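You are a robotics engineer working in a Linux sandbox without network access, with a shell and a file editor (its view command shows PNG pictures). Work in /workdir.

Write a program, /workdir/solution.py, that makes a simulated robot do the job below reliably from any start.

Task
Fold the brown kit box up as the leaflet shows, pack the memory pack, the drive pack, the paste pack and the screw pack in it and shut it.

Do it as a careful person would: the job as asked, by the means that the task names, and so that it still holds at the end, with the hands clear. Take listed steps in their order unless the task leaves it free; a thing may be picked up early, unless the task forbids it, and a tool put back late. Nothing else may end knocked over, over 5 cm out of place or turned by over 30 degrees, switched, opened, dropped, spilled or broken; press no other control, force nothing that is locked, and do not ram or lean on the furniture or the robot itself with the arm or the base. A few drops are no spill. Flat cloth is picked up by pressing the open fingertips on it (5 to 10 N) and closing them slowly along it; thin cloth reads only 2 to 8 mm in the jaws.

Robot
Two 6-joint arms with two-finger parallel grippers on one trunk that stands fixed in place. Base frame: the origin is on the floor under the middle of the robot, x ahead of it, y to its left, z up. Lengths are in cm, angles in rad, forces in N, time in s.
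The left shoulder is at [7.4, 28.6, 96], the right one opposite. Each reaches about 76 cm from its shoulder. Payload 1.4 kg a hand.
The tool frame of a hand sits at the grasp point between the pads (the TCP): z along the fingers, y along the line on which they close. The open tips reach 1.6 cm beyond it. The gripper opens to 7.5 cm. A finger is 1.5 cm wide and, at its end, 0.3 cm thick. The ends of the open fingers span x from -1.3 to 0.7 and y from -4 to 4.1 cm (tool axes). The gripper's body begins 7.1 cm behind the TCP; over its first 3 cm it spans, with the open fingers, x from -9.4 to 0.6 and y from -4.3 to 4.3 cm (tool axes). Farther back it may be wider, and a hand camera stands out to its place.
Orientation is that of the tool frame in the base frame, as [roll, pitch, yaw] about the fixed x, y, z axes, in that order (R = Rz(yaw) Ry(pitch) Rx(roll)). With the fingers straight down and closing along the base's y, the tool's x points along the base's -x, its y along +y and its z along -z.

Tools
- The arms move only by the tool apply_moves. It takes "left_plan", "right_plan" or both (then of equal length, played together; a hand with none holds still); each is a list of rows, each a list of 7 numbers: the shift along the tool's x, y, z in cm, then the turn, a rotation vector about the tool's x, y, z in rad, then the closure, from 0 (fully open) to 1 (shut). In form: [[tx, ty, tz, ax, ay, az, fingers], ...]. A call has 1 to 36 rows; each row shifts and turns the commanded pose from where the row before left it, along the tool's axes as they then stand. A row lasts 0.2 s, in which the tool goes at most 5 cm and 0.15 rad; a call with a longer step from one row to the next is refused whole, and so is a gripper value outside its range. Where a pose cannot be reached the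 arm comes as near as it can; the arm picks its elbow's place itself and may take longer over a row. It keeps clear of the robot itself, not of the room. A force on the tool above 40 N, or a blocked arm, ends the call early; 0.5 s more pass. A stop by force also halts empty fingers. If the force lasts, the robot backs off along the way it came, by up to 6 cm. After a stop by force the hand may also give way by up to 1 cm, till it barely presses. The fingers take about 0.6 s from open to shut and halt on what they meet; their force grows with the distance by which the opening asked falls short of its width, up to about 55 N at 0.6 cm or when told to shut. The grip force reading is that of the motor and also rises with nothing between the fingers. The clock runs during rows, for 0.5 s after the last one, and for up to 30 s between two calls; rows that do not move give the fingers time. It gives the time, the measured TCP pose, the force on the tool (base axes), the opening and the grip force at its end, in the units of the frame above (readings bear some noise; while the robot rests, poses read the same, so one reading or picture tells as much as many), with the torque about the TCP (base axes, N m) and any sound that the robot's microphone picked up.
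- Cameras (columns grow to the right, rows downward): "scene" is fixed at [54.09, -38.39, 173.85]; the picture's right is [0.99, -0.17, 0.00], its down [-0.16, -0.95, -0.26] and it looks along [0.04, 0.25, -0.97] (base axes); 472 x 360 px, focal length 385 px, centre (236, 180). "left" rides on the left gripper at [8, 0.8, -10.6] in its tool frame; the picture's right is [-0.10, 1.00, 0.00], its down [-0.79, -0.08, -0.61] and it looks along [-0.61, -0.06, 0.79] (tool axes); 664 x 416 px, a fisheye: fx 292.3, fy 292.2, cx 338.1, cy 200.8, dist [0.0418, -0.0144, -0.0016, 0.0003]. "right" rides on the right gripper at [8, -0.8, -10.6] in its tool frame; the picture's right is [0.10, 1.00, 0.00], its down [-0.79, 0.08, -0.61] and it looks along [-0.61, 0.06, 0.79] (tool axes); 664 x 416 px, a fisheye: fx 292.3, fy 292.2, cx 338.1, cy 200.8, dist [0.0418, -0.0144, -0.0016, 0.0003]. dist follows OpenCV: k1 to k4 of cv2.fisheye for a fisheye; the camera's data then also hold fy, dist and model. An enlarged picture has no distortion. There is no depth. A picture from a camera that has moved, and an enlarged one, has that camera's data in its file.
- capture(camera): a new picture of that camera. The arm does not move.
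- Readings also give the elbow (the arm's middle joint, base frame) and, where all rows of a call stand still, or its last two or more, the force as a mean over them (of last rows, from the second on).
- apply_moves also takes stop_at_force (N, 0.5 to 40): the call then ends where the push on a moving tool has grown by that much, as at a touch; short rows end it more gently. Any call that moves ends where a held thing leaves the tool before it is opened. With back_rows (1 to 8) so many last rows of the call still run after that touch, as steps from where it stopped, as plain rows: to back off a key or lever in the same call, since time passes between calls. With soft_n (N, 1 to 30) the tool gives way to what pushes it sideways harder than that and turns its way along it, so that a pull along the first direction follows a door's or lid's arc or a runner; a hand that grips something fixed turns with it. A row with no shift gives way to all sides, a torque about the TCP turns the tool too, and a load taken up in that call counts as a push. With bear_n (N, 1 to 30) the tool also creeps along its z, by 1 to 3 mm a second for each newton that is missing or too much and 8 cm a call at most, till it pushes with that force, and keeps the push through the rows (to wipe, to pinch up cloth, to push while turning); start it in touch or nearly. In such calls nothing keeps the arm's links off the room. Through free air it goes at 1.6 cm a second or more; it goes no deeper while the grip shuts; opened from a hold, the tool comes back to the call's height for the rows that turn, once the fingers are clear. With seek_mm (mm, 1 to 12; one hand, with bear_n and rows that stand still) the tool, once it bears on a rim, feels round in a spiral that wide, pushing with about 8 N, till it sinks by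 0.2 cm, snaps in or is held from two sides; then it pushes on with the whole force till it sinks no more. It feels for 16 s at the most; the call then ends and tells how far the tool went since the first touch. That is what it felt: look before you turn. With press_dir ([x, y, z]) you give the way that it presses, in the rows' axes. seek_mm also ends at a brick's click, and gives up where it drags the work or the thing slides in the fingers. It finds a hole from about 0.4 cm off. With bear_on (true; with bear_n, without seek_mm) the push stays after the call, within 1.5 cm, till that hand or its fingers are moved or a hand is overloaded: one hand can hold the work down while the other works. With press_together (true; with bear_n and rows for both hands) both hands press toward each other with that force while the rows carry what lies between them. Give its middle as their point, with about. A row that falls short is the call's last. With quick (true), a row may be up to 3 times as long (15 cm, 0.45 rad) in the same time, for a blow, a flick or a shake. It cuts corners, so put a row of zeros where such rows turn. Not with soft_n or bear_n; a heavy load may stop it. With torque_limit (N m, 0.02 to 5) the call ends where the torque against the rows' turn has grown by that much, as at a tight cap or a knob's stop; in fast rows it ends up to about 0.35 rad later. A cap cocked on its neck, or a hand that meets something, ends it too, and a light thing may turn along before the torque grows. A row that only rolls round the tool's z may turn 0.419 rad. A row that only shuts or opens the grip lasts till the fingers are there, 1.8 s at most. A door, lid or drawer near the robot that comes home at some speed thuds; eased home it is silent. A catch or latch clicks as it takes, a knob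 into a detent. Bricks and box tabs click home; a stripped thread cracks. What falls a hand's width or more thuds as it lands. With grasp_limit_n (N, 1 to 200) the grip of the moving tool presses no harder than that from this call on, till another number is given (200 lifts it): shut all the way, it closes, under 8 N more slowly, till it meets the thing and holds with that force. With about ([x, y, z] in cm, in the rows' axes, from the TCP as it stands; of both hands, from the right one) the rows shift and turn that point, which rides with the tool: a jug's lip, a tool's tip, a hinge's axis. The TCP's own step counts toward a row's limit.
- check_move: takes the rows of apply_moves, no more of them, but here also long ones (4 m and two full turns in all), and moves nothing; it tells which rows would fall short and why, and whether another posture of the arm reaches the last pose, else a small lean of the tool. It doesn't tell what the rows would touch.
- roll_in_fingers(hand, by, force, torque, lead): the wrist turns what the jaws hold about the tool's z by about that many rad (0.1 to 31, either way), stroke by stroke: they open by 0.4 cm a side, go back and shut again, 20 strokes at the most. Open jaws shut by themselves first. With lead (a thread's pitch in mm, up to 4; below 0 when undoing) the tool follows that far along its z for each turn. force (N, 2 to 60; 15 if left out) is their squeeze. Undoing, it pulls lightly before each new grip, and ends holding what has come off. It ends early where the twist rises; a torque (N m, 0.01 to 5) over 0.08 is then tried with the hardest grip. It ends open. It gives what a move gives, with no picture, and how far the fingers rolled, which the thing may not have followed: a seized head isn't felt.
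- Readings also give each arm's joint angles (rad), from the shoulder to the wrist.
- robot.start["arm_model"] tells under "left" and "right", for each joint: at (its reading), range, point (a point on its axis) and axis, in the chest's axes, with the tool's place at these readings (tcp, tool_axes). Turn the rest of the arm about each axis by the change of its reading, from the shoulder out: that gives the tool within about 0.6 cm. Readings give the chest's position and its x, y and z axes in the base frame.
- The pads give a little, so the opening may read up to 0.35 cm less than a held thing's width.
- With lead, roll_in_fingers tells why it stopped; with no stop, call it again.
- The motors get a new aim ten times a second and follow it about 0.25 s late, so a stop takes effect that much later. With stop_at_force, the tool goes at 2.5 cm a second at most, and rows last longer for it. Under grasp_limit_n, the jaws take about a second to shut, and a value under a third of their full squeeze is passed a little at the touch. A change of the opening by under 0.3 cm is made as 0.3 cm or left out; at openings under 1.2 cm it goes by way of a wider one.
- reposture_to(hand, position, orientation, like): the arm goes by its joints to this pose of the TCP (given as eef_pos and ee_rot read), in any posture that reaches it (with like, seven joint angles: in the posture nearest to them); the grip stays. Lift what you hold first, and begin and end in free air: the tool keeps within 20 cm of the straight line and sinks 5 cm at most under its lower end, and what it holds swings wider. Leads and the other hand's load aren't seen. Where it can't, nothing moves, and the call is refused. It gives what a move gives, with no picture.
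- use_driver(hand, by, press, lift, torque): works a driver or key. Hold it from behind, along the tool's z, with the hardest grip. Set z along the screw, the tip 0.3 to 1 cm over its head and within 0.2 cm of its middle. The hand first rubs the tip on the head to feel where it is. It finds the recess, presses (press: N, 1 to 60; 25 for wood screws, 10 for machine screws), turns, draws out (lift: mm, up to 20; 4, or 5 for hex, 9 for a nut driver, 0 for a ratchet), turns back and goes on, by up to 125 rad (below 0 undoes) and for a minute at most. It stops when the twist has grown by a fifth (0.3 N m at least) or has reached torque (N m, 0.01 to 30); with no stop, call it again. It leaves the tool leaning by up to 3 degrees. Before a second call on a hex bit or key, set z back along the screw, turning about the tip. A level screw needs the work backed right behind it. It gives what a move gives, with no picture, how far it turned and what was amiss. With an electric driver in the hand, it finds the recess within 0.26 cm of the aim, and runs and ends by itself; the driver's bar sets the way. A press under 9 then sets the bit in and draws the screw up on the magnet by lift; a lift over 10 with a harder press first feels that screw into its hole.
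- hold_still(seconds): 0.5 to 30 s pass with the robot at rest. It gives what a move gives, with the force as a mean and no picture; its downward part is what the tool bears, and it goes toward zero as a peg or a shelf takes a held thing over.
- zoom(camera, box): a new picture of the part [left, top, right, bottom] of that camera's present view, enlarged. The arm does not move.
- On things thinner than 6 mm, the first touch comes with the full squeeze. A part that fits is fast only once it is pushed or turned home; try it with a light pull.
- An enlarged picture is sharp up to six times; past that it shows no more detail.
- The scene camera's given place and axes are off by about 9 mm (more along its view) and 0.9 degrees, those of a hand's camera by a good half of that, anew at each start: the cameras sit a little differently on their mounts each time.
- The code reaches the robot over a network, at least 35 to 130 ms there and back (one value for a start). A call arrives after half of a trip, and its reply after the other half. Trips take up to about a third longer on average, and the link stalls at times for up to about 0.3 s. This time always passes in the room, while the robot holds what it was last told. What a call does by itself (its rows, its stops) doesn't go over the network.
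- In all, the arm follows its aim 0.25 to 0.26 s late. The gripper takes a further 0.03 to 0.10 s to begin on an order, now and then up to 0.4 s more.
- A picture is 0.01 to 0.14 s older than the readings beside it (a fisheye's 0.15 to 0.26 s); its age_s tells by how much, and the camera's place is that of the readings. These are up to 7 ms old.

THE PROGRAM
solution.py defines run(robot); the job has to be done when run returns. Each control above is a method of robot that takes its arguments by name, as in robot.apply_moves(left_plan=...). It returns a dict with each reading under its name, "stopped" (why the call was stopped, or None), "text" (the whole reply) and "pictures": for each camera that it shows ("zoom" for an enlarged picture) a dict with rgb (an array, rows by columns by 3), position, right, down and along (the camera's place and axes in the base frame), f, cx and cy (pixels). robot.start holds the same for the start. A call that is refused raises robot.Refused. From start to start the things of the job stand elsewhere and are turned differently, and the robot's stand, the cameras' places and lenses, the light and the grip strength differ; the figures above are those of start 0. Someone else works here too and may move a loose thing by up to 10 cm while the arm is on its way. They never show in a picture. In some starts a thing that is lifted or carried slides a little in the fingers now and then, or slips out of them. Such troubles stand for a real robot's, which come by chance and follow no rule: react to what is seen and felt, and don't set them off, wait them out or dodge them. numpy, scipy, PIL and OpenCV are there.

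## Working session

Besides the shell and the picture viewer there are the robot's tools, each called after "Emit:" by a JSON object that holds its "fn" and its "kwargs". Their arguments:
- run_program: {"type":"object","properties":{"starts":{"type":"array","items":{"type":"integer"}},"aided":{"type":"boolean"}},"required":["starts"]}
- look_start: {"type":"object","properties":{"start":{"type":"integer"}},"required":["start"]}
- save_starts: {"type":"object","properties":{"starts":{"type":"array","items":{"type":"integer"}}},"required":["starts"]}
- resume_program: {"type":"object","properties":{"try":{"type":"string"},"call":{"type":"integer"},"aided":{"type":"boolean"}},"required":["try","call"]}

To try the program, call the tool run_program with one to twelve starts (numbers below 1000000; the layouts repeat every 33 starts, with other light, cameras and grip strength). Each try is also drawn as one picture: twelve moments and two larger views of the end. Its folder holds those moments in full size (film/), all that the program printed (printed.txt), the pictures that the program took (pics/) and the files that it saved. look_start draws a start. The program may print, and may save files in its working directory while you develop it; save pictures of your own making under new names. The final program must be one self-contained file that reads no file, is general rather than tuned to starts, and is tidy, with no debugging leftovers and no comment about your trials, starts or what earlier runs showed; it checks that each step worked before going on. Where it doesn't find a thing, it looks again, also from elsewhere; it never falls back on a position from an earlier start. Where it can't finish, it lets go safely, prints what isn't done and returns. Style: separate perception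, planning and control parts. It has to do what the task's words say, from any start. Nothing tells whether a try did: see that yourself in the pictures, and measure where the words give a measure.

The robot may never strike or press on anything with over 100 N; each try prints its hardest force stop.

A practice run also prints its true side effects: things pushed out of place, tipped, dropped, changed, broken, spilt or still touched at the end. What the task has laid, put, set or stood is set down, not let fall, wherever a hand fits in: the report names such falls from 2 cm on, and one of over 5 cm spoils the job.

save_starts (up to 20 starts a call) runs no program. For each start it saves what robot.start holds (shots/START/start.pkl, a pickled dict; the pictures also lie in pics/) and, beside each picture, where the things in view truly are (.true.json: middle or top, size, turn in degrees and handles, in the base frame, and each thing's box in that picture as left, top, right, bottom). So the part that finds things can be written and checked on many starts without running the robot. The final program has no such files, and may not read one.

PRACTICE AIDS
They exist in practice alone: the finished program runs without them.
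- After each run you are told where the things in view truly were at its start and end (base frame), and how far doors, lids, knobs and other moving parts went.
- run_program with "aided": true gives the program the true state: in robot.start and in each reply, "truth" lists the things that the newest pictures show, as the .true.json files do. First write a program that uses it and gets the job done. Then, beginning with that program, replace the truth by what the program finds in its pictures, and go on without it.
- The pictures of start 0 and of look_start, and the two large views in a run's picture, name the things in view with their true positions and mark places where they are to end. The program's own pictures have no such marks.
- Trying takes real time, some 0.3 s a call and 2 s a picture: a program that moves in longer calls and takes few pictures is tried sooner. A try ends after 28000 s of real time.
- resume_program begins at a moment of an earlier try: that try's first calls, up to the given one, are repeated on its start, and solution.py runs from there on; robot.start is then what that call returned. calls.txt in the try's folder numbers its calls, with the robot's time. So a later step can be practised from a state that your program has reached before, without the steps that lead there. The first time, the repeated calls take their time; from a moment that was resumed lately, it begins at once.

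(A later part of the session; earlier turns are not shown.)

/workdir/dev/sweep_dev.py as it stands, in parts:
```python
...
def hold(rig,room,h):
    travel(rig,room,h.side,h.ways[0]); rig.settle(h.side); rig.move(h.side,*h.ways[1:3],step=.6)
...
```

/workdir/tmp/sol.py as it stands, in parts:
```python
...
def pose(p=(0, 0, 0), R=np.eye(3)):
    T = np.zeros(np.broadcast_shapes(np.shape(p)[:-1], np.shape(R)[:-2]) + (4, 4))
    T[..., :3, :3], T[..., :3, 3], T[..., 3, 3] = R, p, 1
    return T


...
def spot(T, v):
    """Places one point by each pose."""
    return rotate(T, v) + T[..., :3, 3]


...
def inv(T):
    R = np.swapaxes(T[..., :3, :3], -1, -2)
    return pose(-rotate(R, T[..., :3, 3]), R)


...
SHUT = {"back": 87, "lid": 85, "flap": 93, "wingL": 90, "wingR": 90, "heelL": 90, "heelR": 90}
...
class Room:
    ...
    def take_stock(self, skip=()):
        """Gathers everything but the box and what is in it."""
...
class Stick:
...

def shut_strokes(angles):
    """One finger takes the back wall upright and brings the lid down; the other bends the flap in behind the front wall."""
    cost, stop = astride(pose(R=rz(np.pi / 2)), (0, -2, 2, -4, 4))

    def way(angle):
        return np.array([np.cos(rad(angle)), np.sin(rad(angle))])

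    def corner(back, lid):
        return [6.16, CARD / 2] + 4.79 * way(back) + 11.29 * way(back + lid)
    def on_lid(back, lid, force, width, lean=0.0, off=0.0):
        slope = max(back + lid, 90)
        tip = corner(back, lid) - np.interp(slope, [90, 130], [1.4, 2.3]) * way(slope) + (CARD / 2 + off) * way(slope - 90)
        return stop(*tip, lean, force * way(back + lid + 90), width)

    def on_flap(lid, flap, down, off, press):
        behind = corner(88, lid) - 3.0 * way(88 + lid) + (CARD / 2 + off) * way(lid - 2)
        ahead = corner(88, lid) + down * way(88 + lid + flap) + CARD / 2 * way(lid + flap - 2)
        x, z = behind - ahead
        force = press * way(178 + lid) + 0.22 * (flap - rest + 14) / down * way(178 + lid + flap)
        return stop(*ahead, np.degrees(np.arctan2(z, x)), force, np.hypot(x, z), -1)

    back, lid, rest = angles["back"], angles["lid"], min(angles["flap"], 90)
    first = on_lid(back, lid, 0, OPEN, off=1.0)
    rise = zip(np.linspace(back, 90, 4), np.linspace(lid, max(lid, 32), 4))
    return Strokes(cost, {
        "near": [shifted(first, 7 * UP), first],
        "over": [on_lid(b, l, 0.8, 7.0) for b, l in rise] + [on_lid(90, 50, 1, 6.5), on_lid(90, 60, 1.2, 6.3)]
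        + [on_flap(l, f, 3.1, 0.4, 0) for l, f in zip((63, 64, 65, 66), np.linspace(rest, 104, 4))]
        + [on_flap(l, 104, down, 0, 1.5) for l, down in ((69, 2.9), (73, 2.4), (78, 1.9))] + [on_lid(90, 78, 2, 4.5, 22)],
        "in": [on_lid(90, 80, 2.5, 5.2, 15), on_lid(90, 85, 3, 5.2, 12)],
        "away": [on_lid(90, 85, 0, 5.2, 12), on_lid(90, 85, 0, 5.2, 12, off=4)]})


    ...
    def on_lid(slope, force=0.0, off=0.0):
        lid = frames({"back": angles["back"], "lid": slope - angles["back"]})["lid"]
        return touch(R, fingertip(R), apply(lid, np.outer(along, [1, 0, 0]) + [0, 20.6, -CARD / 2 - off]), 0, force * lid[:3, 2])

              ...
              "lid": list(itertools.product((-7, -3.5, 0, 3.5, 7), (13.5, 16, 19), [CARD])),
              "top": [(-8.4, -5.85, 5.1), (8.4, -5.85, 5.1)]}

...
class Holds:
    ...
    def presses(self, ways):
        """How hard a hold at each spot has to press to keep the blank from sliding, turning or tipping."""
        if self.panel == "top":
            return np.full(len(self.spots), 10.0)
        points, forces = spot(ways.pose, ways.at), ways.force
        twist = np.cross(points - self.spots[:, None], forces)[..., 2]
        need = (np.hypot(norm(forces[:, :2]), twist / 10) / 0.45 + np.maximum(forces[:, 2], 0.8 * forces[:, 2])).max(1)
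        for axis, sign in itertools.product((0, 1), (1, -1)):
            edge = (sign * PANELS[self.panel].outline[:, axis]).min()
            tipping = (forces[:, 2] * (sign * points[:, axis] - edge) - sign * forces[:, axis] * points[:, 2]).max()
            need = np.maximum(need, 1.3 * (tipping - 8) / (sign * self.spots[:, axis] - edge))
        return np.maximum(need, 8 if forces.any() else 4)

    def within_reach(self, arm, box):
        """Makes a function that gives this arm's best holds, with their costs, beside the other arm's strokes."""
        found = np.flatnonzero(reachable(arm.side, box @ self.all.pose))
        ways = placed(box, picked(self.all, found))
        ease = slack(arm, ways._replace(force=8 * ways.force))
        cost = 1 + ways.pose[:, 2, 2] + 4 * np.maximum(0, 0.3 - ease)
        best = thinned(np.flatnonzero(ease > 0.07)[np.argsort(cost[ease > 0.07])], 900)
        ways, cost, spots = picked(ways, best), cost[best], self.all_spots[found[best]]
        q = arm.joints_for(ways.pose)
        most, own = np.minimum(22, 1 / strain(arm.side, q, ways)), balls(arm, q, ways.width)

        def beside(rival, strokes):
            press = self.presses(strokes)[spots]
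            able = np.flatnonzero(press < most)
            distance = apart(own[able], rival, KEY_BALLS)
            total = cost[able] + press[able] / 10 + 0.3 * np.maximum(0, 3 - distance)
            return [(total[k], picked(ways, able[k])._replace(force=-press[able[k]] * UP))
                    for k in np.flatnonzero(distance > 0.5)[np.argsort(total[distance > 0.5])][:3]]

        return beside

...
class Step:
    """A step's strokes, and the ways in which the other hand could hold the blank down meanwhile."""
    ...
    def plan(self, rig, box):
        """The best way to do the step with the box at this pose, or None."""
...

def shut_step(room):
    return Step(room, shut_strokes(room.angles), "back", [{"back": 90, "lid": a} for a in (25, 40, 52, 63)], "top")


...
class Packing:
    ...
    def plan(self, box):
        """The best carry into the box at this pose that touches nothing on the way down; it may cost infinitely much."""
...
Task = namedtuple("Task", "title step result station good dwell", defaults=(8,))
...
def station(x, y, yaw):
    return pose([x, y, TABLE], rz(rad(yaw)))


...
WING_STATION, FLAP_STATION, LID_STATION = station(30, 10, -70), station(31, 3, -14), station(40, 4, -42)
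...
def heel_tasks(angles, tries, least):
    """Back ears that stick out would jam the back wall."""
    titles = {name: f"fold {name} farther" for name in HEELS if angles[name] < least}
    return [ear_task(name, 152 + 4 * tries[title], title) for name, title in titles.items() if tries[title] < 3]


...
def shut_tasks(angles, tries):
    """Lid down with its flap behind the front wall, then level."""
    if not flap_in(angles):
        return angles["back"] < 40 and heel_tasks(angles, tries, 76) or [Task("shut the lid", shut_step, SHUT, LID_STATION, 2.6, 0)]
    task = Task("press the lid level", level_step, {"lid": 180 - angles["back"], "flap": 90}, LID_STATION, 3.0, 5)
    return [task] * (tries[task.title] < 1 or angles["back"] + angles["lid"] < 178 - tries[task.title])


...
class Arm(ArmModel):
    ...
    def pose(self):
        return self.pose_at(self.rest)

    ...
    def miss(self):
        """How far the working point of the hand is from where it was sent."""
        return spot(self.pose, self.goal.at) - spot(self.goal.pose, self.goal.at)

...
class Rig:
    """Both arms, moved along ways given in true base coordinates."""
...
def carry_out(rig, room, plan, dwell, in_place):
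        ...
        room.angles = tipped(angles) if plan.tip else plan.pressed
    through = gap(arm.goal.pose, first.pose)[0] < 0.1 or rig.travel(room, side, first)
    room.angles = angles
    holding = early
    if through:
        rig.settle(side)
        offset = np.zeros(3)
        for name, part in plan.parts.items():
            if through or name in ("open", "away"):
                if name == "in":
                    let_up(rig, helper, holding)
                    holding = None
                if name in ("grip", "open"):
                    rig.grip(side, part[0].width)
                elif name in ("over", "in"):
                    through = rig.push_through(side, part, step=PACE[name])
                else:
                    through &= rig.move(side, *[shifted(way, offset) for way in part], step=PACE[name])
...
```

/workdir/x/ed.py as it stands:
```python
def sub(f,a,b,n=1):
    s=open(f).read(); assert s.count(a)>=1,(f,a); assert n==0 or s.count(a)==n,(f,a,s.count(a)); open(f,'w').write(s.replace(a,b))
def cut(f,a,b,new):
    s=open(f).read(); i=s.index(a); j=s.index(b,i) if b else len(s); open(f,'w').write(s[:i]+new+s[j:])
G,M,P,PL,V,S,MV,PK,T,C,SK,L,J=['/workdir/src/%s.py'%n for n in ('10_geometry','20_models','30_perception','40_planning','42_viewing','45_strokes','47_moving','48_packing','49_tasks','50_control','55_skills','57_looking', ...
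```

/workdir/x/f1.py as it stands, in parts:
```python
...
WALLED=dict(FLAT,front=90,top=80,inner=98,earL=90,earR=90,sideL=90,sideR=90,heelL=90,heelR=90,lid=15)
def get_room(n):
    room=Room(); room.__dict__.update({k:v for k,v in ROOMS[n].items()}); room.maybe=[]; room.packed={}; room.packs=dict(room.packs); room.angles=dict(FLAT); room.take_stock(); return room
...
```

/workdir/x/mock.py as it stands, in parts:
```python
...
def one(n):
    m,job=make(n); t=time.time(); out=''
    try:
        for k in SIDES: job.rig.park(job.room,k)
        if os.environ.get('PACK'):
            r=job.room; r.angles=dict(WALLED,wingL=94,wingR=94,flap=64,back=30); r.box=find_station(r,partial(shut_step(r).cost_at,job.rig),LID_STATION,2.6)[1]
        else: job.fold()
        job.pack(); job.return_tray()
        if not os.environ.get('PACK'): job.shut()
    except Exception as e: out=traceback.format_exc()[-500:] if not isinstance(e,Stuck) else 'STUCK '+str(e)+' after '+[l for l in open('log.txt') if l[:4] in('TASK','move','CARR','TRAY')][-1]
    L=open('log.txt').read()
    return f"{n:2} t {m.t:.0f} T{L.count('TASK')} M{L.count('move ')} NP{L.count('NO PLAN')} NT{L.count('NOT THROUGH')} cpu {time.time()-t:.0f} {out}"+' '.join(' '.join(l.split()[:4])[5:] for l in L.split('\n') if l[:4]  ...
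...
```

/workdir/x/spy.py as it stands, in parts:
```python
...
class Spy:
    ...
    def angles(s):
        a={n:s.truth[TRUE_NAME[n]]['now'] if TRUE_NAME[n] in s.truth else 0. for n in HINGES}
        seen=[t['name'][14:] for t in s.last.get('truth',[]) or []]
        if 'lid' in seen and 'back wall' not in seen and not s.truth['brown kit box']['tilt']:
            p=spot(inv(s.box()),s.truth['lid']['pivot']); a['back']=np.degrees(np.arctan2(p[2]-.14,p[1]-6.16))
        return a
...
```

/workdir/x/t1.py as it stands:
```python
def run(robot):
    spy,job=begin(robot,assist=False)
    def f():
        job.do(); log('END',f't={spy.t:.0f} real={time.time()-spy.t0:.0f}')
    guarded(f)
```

```bash
cd /workdir/x; python3 - <<'EOF'
from ed import *
sub(T,'''    return [task] * (tries[task.title] < 1 or angles["back"] + angles["lid"] < 178 - tries[task.title])''',
'''    return [task] if tries[task.title] < 1 or angles["back"] + angles["lid"] < 178 - tries[task.title] else []''')
# shut: more margin at the entry, abort when the flap lands on the wall, firmer holds
sub(S,'def shut_strokes(angles):','def shut_strokes(angles, bend):')
sub(S,'np.linspace(rest, 104, 4))]','np.linspace(rest, bend, 4))]')
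sub(S,'''        + [on_flap(l, 104, down, 0, 1.5) for l, down in ((69, 2.9), (73, 2.4), (78, 1.9))] + [on_lid(90, 78, 2, 4.5, 22)],
        "in": [on_lid(90, 80, 2.5, 5.2, 15), on_lid(90, 85, 3, 5.2, 12)],
        "away": [on_lid(90, 85, 0, 5.2, 12), on_lid(90, 85, 0, 5.2, 12, off=4)]})''',
'''        + [on_flap(69, bend, 3.0, 0, 1.5), on_flap(73, bend, 2.5, 0, 1.5), on_flap(78, 104, 1.9, 0, 1.5)],
        "in": [on_lid(90, 78, 2, 4.5, 22), on_lid(90, 80, 2.5, 5.2, 15), on_lid(90, 85, 3, 5.2, 12)],
        "away": [on_lid(90, 85, 0, 5.2, 12, off=4)]})''')
sub(S,'''def shut_step(room):
    return Step(room, shut_strokes(room.angles), "back", [{"back": 90, "lid": a} for a in (25, 40, 52, 63)], "top")''',
'''def shut_step(room, bend):
    swing = [{"back": 90, "lid": a} for a in (25, 40, 52, 63)] + [{"back": 87, "lid": 78, "flap": 104}]
    return Step(room, shut_strokes(room.angles, bend), "back", swing, "top")''')
sub(S,'"top": [(-8.4, -5.85, 5.1), (8.4, -5.85, 5.1)]}','"top": [(u, -5.85, 5.1) for u in (-8.4, -6.5, -4.5, 4.5, 6.5, 8.4)]}')
sub(S,'''            return np.full(len(self.spots), 10.0)
''','''            return np.full(len(self.spots), 12.0)
''')
sub(S,'''        cost = 1 + ways.pose[:, 2, 2] + 4 * np.maximum(0, 0.3 - ease)
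''','''        cost = 1 + ways.pose[:, 2, 2] + 4 * np.maximum(0, 0.3 - ease)
        if self.panel == "top":
            cost += 0.35 * (np.abs(self.spots[self.all_spots[found], 0]) - 4.5)
''')
sub(T,'''        return angles["back"] < 40 and heel_tasks(angles, tries, 76) or [Task("shut the lid", shut_step, SHUT, LID_STATION, 2.6, 0)]
''','''        step = partial(shut_step, bend=min(108 + 3 * tries["shut the lid"], 117))
        return angles["back"] < 36 and heel_tasks(angles, tries, 76) or [Task("shut the lid", step, SHUT, LID_STATION, 3.2, 0)]
''')
sub(SK,'''            if through or name in ("open", "away"):
''','''            through &= name != "in" or arm.miss[2] < 0.6
            if through or name in ("open", "away"):
''')
EOF
sed -i 's/shut_step(r)/shut_step(r,108)/' mock.py; cd ..; ./m.sh x/spy.py x/t1.py
cd x; cat > g1.py <<'EOF'
from f1 import *
room=get_room(0); rig=Rig(R); room.packs={}; room.take_stock(skip=['tray'])
room.angles=dict(WALLED,wingL=94,wingR=94,flap=62,back=30)
st=shut_step(room,108)
def one(x,y,a):
    b=station(x,y,a); p=st.plan(rig,b)
    return '%3.1f(%+.0f,%+.0f)'%(p.cost,spot(inv(b)@p.hold[-1].pose,p.hold[-1].at)[0],spot(inv(b)@p.parts['in'][0].pose,p.parts['in'][0].at)[0]) if p else '     .    '
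def row(a): return '%4d '%a+' | '.join(' '.join(one(x,y,a) for y in (-2,6,14)) for x in (34,40,46))
with Pool(2) as p: print('\n'.join(p.map(row,(-63,-49,-35,-21,-7))))
EOF
OPENBLAS_NUM_THREADS=1 timeout 500 python3 g1.py
```

```text
 -63      .          .          .     | 4.8(+8,-4) 5.0(+8,-4) 5.0(+8,-4) |      .     5.7(+8,-4) 5.7(+8,-4)
 -49      .          .          .     | 4.4(+8,-4) 4.4(+8,-4) 4.8(+8,-4) | 4.8(+8,-4) 4.9(+8,-4) 5.0(+8,-4)
 -35      .          .          .     | 3.9(+8,-4) 4.5(+8,-4) 4.9(+8,-4) | 4.0(+8,-4) 4.5(+8,-4) 4.9(+8,-4)
 -21      .          .          .     | 4.8(+8,-4) 4.2(+8,-4) 5.0(+8,-4) | 5.1(+8,-4) 5.2(+8,-4) 5.7(+8,-4)
  -7      .          .          .     |      .     5.4(+8,-4)      .     |      .          .          .    
```

```bash
cd /workdir; ls; wc -l src/*; cat m.sh; ls runs | tail -12
```

```text
b.sh
dev
lg.sh
m.sh
maps.py
maps2.py
mk.sh
pics
runs
sheet.py
shots
solution.py
src
start0
tmp
x
   119 src/10_geometry.py
   278 src/20_models.py
   448 src/30_perception.py
   218 src/40_planning.py
    64 src/42_viewing.py
   522 src/45_strokes.py
   128 src/47_moving.py
   164 src/48_packing.py
    96 src/49_tasks.py
   211 src/50_control.py
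   141 src/55_skills.py
   156 src/57_looking.py
   224 src/60_job.py
     4 src/70_run.final
  2773 total
#!/bin/bash
# build solution.py (and tmp/sol.py for offline import) from src/* plus extra dev files
cd /workdir; cat src/*.py "$@" > solution.py; cp solution.py tmp/sol.py; python3 -c "import sys;sys.path.insert(0,'tmp');import sol"
066_start0
066_start13
066_start20
066_start4
067_start0
067_start1
067_start13
067_start20
067_start25
067_start30
067_start6
067_start7
```

```bash
cd /workdir; cat src/10_geometry* src/20_models*
```

```text
"""Folds the brown kit box, packs the four packs in it and shuts it.

Parts: geometry, models (arm, hand, box), perception, planning, control, the job.
Lengths are in cm, forces in N; the card's fold angles are in degrees, other angles in rad unless said.
"""
import copy
import itertools
import re
from collections import Counter, defaultdict, namedtuple
from contextlib import suppress
from functools import partial

import cv2
import numpy as np
from scipy import ndimage
from scipy.optimize import least_squares
from scipy.spatial import cKDTree
from scipy.spatial.transform import Rotation

# ======================================================================== geometry

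rad = np.radians
UP = np.array([0, 0, 1.0])


def norm(v):
    return np.linalg.norm(v, axis=-1)


def unit(v):
    v = np.asarray(v, float)
    return v / np.maximum(norm(v), 1e-9)[..., None]


def wrap(a):
    return (a + np.pi) % (2 * np.pi) - np.pi


def turn(vec):
    return Rotation.from_rotvec(np.array(vec, float)).as_matrix()


def turn_vec(R):
    return Rotation.from_matrix(np.array(R)).as_rotvec()


def about(axis, angle):
    i, j = (axis + 1) % 3, (axis + 2) % 3
    R = np.zeros(np.shape(angle) + (3, 3))
    R[..., axis, axis] = 1
    R[..., i, i] = R[..., j, j] = np.cos(angle)
    R[..., j, i] = np.sin(angle)
    R[..., i, j] = -R[..., j, i]
    return R


def rx(angle):
    return about(0, angle)


def ry(angle):
    return about(1, angle)


def rz(angle):
    return about(2, angle)


def pose(p=(0, 0, 0), R=np.eye(3)):
    T = np.zeros(np.broadcast_shapes(np.shape(p)[:-1], np.shape(R)[:-2]) + (4, 4))
    T[..., :3, :3], T[..., :3, 3], T[..., 3, 3] = R, p, 1
    return T


def rotate(R, v):
    """Turns one vector by each rotation."""
    return (R[..., :3, :3] @ np.asarray(v, float)[..., None])[..., 0]


def spot(T, v):
    """Places one point by each pose."""
    return rotate(T, v) + T[..., :3, 3]


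def apply(T, points):
    """Places a whole set of points by each pose."""
    return np.asarray(points, float) @ np.swapaxes(T[..., :3, :3], -1, -2) + T[..., None, :3, 3]


def inv(T):
    R = np.swapaxes(T[..., :3, :3], -1, -2)
    return pose(-rotate(R, T[..., :3, 3]), R)


def blend(A, B, s):
    return pose(A[:3, 3] + s * (B[:3, 3] - A[:3, 3]), A[:3, :3] @ turn(s * turn_vec(A[:3, :3].T @ B[:3, :3])))


def gap(A, B):
    """Distance and angle between poses."""
    cos = ((A[..., :3, :3] * B[..., :3, :3]).sum((-1, -2)) - 1) / 2
    return norm(A[..., :3, 3] - B[..., :3, 3]), np.arccos(np.clip(cos, -1, 1))


def heading(T):
    return np.arctan2(T[..., 1, 0], T[..., 0, 0])


def inside(polygon, points):
    a, b = polygon, np.roll(polygon, -1, 0)
    x, y = points[..., 0, None], points[..., 1, None]
    rise = np.where(a[:, 1] == b[:, 1], 1, b[:, 1] - a[:, 1])
    crossed = ((a[:, 1] > y) != (b[:, 1] > y)) & (x < (b[:, 0] - a[:, 0]) * (y - a[:, 1]) / rise + a[:, 0])
    return crossed.sum(-1) % 2 == 1


def block_distance(outside):
    """Distance to a block from how far a point lies outside it along each axis; below zero inside."""
    return norm(np.maximum(outside, 0)) + np.minimum(outside.max(-1), 0)


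# ======================================================================== models: the arm

SIDES = ("left", "right")
OTHER = {"left": "right", "right": "left"}
MIRROR = {"left": -1, "right": 1}
UPPER, FORE, FORE_BEND = 26.4, np.hypot(24.5, 6.0), np.arctan2(6.0, 24.5)
WRIST, HAND, HAND_SIDE, SHOULDER_OUT = 7.4, 16.63, 4.4, 2.0
TOOL_AXES = np.array([[0, 0, 1.0], [0, 1, 0], [-1, 0, 0]])
Q_LOW = np.array([-2.583, -1.536, 0.035, -1.536, 0.035, -2.059])
Q_HIGH = np.array([3.019, 2.059, 3.054, 1.536, 3.107, 2.059])
STIFFNESS = np.array([80, 80, 80, 10, 10, 10.0])
FRICTION = np.array([0.0048, 0.015, 0.008, 0.007, 0.007, 0.0078])
SAG = np.array([0, 0.001, 0.0015, 0.0045, 0.002, 0])
PLAY = np.array([0.003, 0.001, 0, 0, 0.001, 0])
CARRIED = np.triu(np.ones((6, 6)))[:, 1:] * [1.4, 1.0, 0.47, 0.4, 0.7]
BODY_FRONT = 17.0


def arm_base(side):
    return np.array([6.0, -30.0 * MIRROR[side], 96.0])


def arm_chain(side, q):
    """Joint points, joint axes and tool pose at the joint angles q."""
    m = MIRROR[side]
    R1 = rz(m * q[..., 0])
    R3 = R1 @ ry(q[..., 1] + q[..., 2] - np.pi / 2)
    R4 = R3 @ ry(q[..., 3])
    R6 = R4 @ rz(-m * (q[..., 4] - np.pi / 2)) @ rx(m * q[..., 5])
    shoulder = arm_base(side) + R1[..., 0] * SHOULDER_OUT
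    elbow = shoulder + (R1 @ ry(q[..., 1]))[..., 2] * UPPER
    pitch = elbow + R3 @ [24.5, 0, 6.0]
    wrist = pitch + R4[..., 0] * WRIST
    tool = pose(wrist + R6 @ [HAND, 0, -HAND_SIDE], R6 @ TOOL_AXES)
    points = np.stack([0 * shoulder + arm_base(side), shoulder, elbow, pitch, wrist, wrist], -2)
    axes = np.stack([m * R1[..., 2], R1[..., 1], R1[..., 1], R1[..., 1], -m * R4[..., 2], m * R6[..., 0]], -2)
    return points, axes, tool


def forward(side, q):
    return arm_chain(side, q)[2]


def inverse(side, T):
    """Joint angles for tool poses, and how much farther the arm could stretch."""
    m = MIRROR[side]
    X, Y, Z = T[..., :3, 0], T[..., :3, 1], T[..., :3, 2]
    w = T[..., :3, 3] - HAND * Z - HAND_SIDE * X - arm_base(side)
    yaw = np.arctan2(w[..., 1], w[..., 0])
    c, s = np.cos(yaw), np.sin(yaw)
    pitch = wrap(np.arctan2(-Z[..., 2], c * Z[..., 0] + s * Z[..., 1]) - 1.2) + 1.2
    x, y, z = (c * v[..., 1] - s * v[..., 0] for v in (X, Y, Z))
    r = np.hypot(w[..., 0], w[..., 1]) - SHOULDER_OUT - WRIST * np.cos(pitch)
    h = w[..., 2] + WRIST * np.sin(pitch)
    d = np.hypot(r, h)
    bend = np.arccos(np.clip((d * d - UPPER ** 2 - FORE ** 2) / (2 * UPPER * FORE), -1, 1))
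    q2 = np.arctan2(r, h) - np.arctan2(FORE * np.sin(bend), UPPER + FORE * np.cos(bend))
    q3 = bend + FORE_BEND
    q5 = np.pi / 2 - m * np.arcsin(np.clip(z, -1, 1))
    return np.stack([m * yaw, q2, q3, pitch + np.pi / 2 - q2 - q3, q5, m * np.arctan2(x, y)], -1), UPPER + FORE - d


def weight_torques(side, q):
    points, axes, T = arm_chain(side, q)
    wrist, along = points[..., 4:5, :], T[..., None, :3, 2]
    centres = np.concatenate([(points[..., 1:4, :] + points[..., 2:5, :]) / 2, wrist + 2 * along, wrist + 8 * along], -2)
    lever = CARRIED @ centres - CARRIED.sum(1)[:, None] * points
    return 0.0981 * (axes[..., 1] * lever[..., 0] - axes[..., 0] * lever[..., 1])


def levers(side, q, at):
    """Joint torque, in N m, for each newton exerted at a point of the tool."""
    points, axes, T = arm_chain(side, q)
    return np.cross(axes, spot(T, at)[..., None, :] - points) / 100


def lead(side, q, way):
    """How far the soft joints must be told to go beyond q to exert the way's force."""
    return (levers(side, q, way.at) * way.force[..., None, :]).sum(-1) / STIFFNESS


def strain(side, q, way):
    """That lead as a share of what the robot bears before it takes the arm for blocked."""
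    beyond = lead(side, q, way)
    far, angle = gap(forward(side, q), forward(side, q + beyond))
    return np.max([far / 11.3, angle / 0.32, np.abs(beyond).max(-1) / 0.2], 0)


class ArmModel:
    """An arm with its errors: six joint zeros, the base's shift, and the camera's shift and turn on its mount."""

    def __init__(self, side):
        self.side = side
        self.errors = np.zeros(15)

    def solve(self, T):
        q, stretch = inverse(self.side, pose(-self.errors[6:9]) @ T)
        return q - self.errors[:6] - SAG * weight_torques(self.side, q), stretch

    def joints_for(self, T):
        return self.solve(T)[0]

    def pose_at(self, q, errors=None):
        errors = self.errors if errors is None else errors
        return pose(errors[6:9]) @ forward(self.side, q + errors[:6] + SAG * weight_torques(self.side, q))


# ======================================================================== models: the hand

OPEN, TIP = 7.5, 1.6
HAND_BLOCKS = np.array([[[-9.4, -4.4, -8.3], [0.6, 4.4, -5.9]],
                        [[-7.3, -2.9, -19.5], [-1.5, 2.9, -8.3]],
                        [[-9.7, -2.0, -10.5], [-7.0, 2.0, -8.3]],
                        [[-1.5, -0.8, -13.2], [7.5, 0.8, -11.8]],
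                        [[7.3, -2.0, -13.0], [9.7, 2.0, -10.4]]])
BLADE_Z = [-5.9, -5.2, -3.7, -1.7, 0.3, TIP]
BLADE_BACK = [-9.2, -9.2, -5.7, -3.5, -1.6, -0.4]
BLADE_THICK = [2.3, 2.3, 1.6, 1.0, 0.6, 0.25]
# Rows of x, y, z and the finger (-1, 0 or 1) that the point rides on; for the balls also a radius.
HAND_CORNERS = np.array(
    [[b[i, 0], b[j, 1], b[k, 2], 0] for b in HAND_BLOCKS for i in (0, 1) for j in (0, 1) for k in (0, 1)]
    + [[x, f * thick, z, f] for z, back, thick in zip(BLADE_Z[:-1], BLADE_BACK, BLADE_THICK)
       for x in (back, 0.55) for f in (-1, 1)])
HAND_BALLS = np.array(
    [[x, f * y, z, f, r] for f in (-1, 1) for x, y, z, r in (
        (-0.1, 0.2, 1.0, 0.7), (-0.9, 0.4, -0.6, 1.4), (-1.8, 0.6, -2.8, 2.3),
        (-1.1, 1.1, -5.2, 2.0), (-4.5, 1.1, -4.8, 2.1), (-7.8, 1.1, -5.6, 1.9))]
    + [[x, y, -7.1, 0, 2.2] for x in (-7.9, -4.4, -0.9) for y in (-2.9, 0, 2.9)]
    + [[-4.4, 0, z, 0, 3.3] for z in (-10.5, -13.5)] + [[x, 0, -12.5, 0, 1.5] for x in (0.5, 3, 5.5)]
    + [[-8.3, 0, -9.4, 0, 2.4], [8.5, 0, -11.7, 0, 2.6]])
LINK_SHARES = np.array([np.eye(6)[a] * (1 - s) + np.eye(6)[a - 1] * s
                        for a, count in ((4, 3), (3, 7), (2, 4)) for s in np.arange(count) / count])
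BALL_RADII = np.r_[HAND_BALLS[:, 4], [4.4] * 3, [4.8] * 7, [5.2] * 4]
# The robot's own guard keeps the arms farther apart than their true sizes ask.
GUARD_SHARE = np.r_[[0.4] * 12, 2.6, 0.5, 2.6, 1, 0, 1, [0.4] * 10, [2] * 14]
GUARD_LEAST = np.r_[[0] * 12, 3.2, 2.6, 3.2, 1, 0, 1, 3.2, 1, 3.2, [1] * 5, 2.6, 2.6, [4.6] * 14]
GUARD = np.float32(np.add.outer(BALL_RADII, BALL_RADII) + np.maximum(
    np.add.outer(GUARD_SHARE, GUARD_SHARE), np.maximum.outer(GUARD_LEAST, GUARD_LEAST)))
KEY_BALLS = [2, 8, 12, 14, 18, 20, 21, 24, 27, 28, 30, 32, 34]


def on_hand(rows, width):
    """Tool-frame places of the hand's points at this opening."""
    return rows[:, :3] + np.asarray(width, float)[..., None, None] * rows[:, 3:4] * [0, 0.5, 0]


def hand_clearance(tool, width, points, blades=True):
    """Rough distance from each point to the hand at each pose; below zero inside it."""
    p = apply(inv(tool), points)
    best = np.min([block_distance(np.maximum(low - p, p - high)) for low, high in HAND_BLOCKS], 0)
    if blades:
        x, y, z = p[..., 0], np.abs(p[..., 1]) - np.asarray(width)[..., None] / 2, p[..., 2]
        outside = np.stack([np.maximum(x - 0.5, 0.72 * (np.interp(z, BLADE_Z, BLADE_BACK) - x)),
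                            np.maximum(-y, y - np.interp(z, BLADE_Z, BLADE_THICK)),
                            np.maximum(z - TIP, BLADE_Z[0] - z)], -1)
        best = np.minimum(best, block_distance(outside))
    return best


# ======================================================================== models: the box

TABLE, CARD = 74.0, 0.28
Panel = namedtuple("Panel", "parent hinge out outline")
Panel.__doc__ = "A panel of the flat blank: a point of its crease, the way out from the crease, and its outline."


def make_panels():
    """The blank in the box frame: u to the right, v toward the lid, the origin under the floor's middle."""
    def both(half):
        return np.array(half + [(-u, v) for u, v in half[::-1]])

    panels = {
        "floor": Panel(None, None, None, both([(9.15, -6.16), (9.15, 6.16)])),
        "front": Panel("floor", (0, -6.16), (0, -1), both([(9.3, -11.1), (9.3, -6.7), (9.15, -6.16)])),
        "top": Panel("front", (0, -10.96), (0, -1), both([(8.87, -11.64), (8.87, -10.96)])),
        "inner": Panel("top", (0, -11.64), (0, -1), both(
            [(3.2, -16.31), (3.45, -16.6), (6.6, -16.6), (6.85, -16.31), (8.57, -16.31), (8.85, -11.64)])),
        "back": Panel("floor", (0, 6.16), (0, 1), both([(9.15, 6.16), (9.15, 10.95)])),
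        "lid": Panel("back", (0, 10.95), (0, 1), both([(8.76, 10.95), (8.76, 22.24)])),
        "flap": Panel("lid", (0, 22.24), (0, 1), both([(8.18, 22.24), (7.0, 26.14)]))}
    for s, end in ((-1, "L"), (1, "R")):
        def this(outline):
            return np.array(outline)[::s] * [s, 1]

        panels["side" + end] = Panel("floor", (s * 9.15, 0), (s, 0), this(
            [(9.15, -5.85), (13.93, -5.85), (13.93, 5.85), (9.15, 5.85)]))
        panels["ear" + end] = Panel("side" + end, (s * 11.6, -5.82), (0, -1), this(
            [(9.42, -11.88), (12.7, -11.88), (13.72, -9.85), (13.72, -5.82), (9.42, -5.82)]))
        panels["heel" + end] = Panel("side" + end, (s * 11.6, 5.82), (0, 1), this(
            [(9.42, 5.82), (13.7, 5.82), (13.7, 9.32), (12.7, 11.28), (9.42, 11.28)]))
        panels["wing" + end] = Panel("lid", (s * 8.76, 17.9), (s, 0), this(
            [(8.76, 11.5), (9.4, 11.65), (10.15, 12.13), (11.0, 13.0), (11.85, 14.3), (12.65, 15.9),
             (12.65, 19.95), (8.76, 21.54)]))
    return panels


PANELS = make_panels()
NAMES = list(PANELS)
HINGES = NAMES[1:]
WALLS, HEELS, WINGS = ("sideL", "sideR"), ("heelL", "heelR"), ("wingL", "wingR")
EARS = ("earL", "earR", *HEELS)
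FLAT = dict.fromkeys(HINGES, 0.0)
TUCKED = {"front": 90, "top": 80, "inner": 98, "sideL": 90, "sideR": 90, "earL": 90, "earR": 90}
SHUT = {"back": 87, "lid": 85, "flap": 93, "wingL": 90, "wingR": 90, "heelL": 90, "heelR": 90}


def crease(name):
    """The crease's frame on the flat blank: x out along the panel, y along the crease, z up."""
    panel = PANELS[name]
    return pose([*panel.hinge, 0], rz(np.arctan2(panel.out[1], panel.out[0])))


CREASES = {name: (crease(name), inv(crease(name))) for name in HINGES}


def frames(angles):
    """For each panel, the pose that takes its points of the flat blank (z = 0 mid-card) to the box frame.

    With "tipped" among the angles, the lid lies flat on the table in place of the floor.
    """
    F = {"floor": pose([0, 0, CARD / 2])}
    for name in HINGES:
        to, back = CREASES[name]
        F[name] = F[PANELS[name].parent] @ to @ pose(R=ry(-rad(angles.get(name, 0)))) @ back
    level = F["floor"] @ inv(F["lid"]) if "tipped" in angles else np.eye(4)
    return {name: level @ T for name, T in F.items()}


def family(name):
    return [name] + [member for child in HINGES if PANELS[child].parent == name for member in family(child)]


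def panel_points(name):
    outline = PANELS[name].outline
    rim = [np.linspace(a, b, int(np.ceil(norm(b - a) / 0.7)), endpoint=False)
           for a, b in zip(outline, np.roll(outline, -1, 0))]
    low, high = outline.min(0), outline.max(0)
    grid = np.mgrid[low[0] + 0.7:high[0]:1.4, low[1] + 0.6:high[1]:1.4].reshape(2, -1).T
    flat = np.vstack(rim + [grid[inside(outline, grid)]])
    return np.c_[flat, np.zeros(len(flat))]


PANEL_POINTS = {name: panel_points(name) for name in NAMES}


def card_points(angles, names=NAMES):
    F = frames(angles)
    return np.vstack([np.zeros((0, 3))] + [apply(F[name], PANEL_POINTS[name]) for name in names])


def standing(angles, skip=()):
    """Points of the card that stand above the table, in the box frame."""
    points = card_points(angles, [name for name in NAMES if name not in skip])
    return points[points[:, 2] > 0.55]


# ======================================================================== models: the packs

PACKS = {"screw": np.array([5.0, 3.4, 1.8]), "paste": np.array([8.0, 2.8, 1.8]),
         "memory": np.array([8.5, 4.2, 1.7]), "drive": np.array([9.8, 4.0, 1.7])}
TRAY, TRAY_FLOOR = np.array([14.0, 29.0, 1.2]), 0.4


def block_points(size, step=1.0):
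    """Points on the top and the sides of a block about its middle."""
    axes = [np.linspace(-side / 2, side / 2, int(side / step) + 2) for side in size]
    points = np.stack(np.meshgrid(*axes), -1).reshape(-1, 3)
    return points[(np.abs(points[:, :2]) == size[:2] / 2).any(1) | (points[:, 2] == size[2] / 2)]


def tray_rim():
    points = block_points(TRAY, 1.2)
    return points[(np.abs(points[:, :2]) == TRAY[:2] / 2).any(1)] + TRAY[2] / 2 * UP


TRAY_RIM = tray_rim()
```

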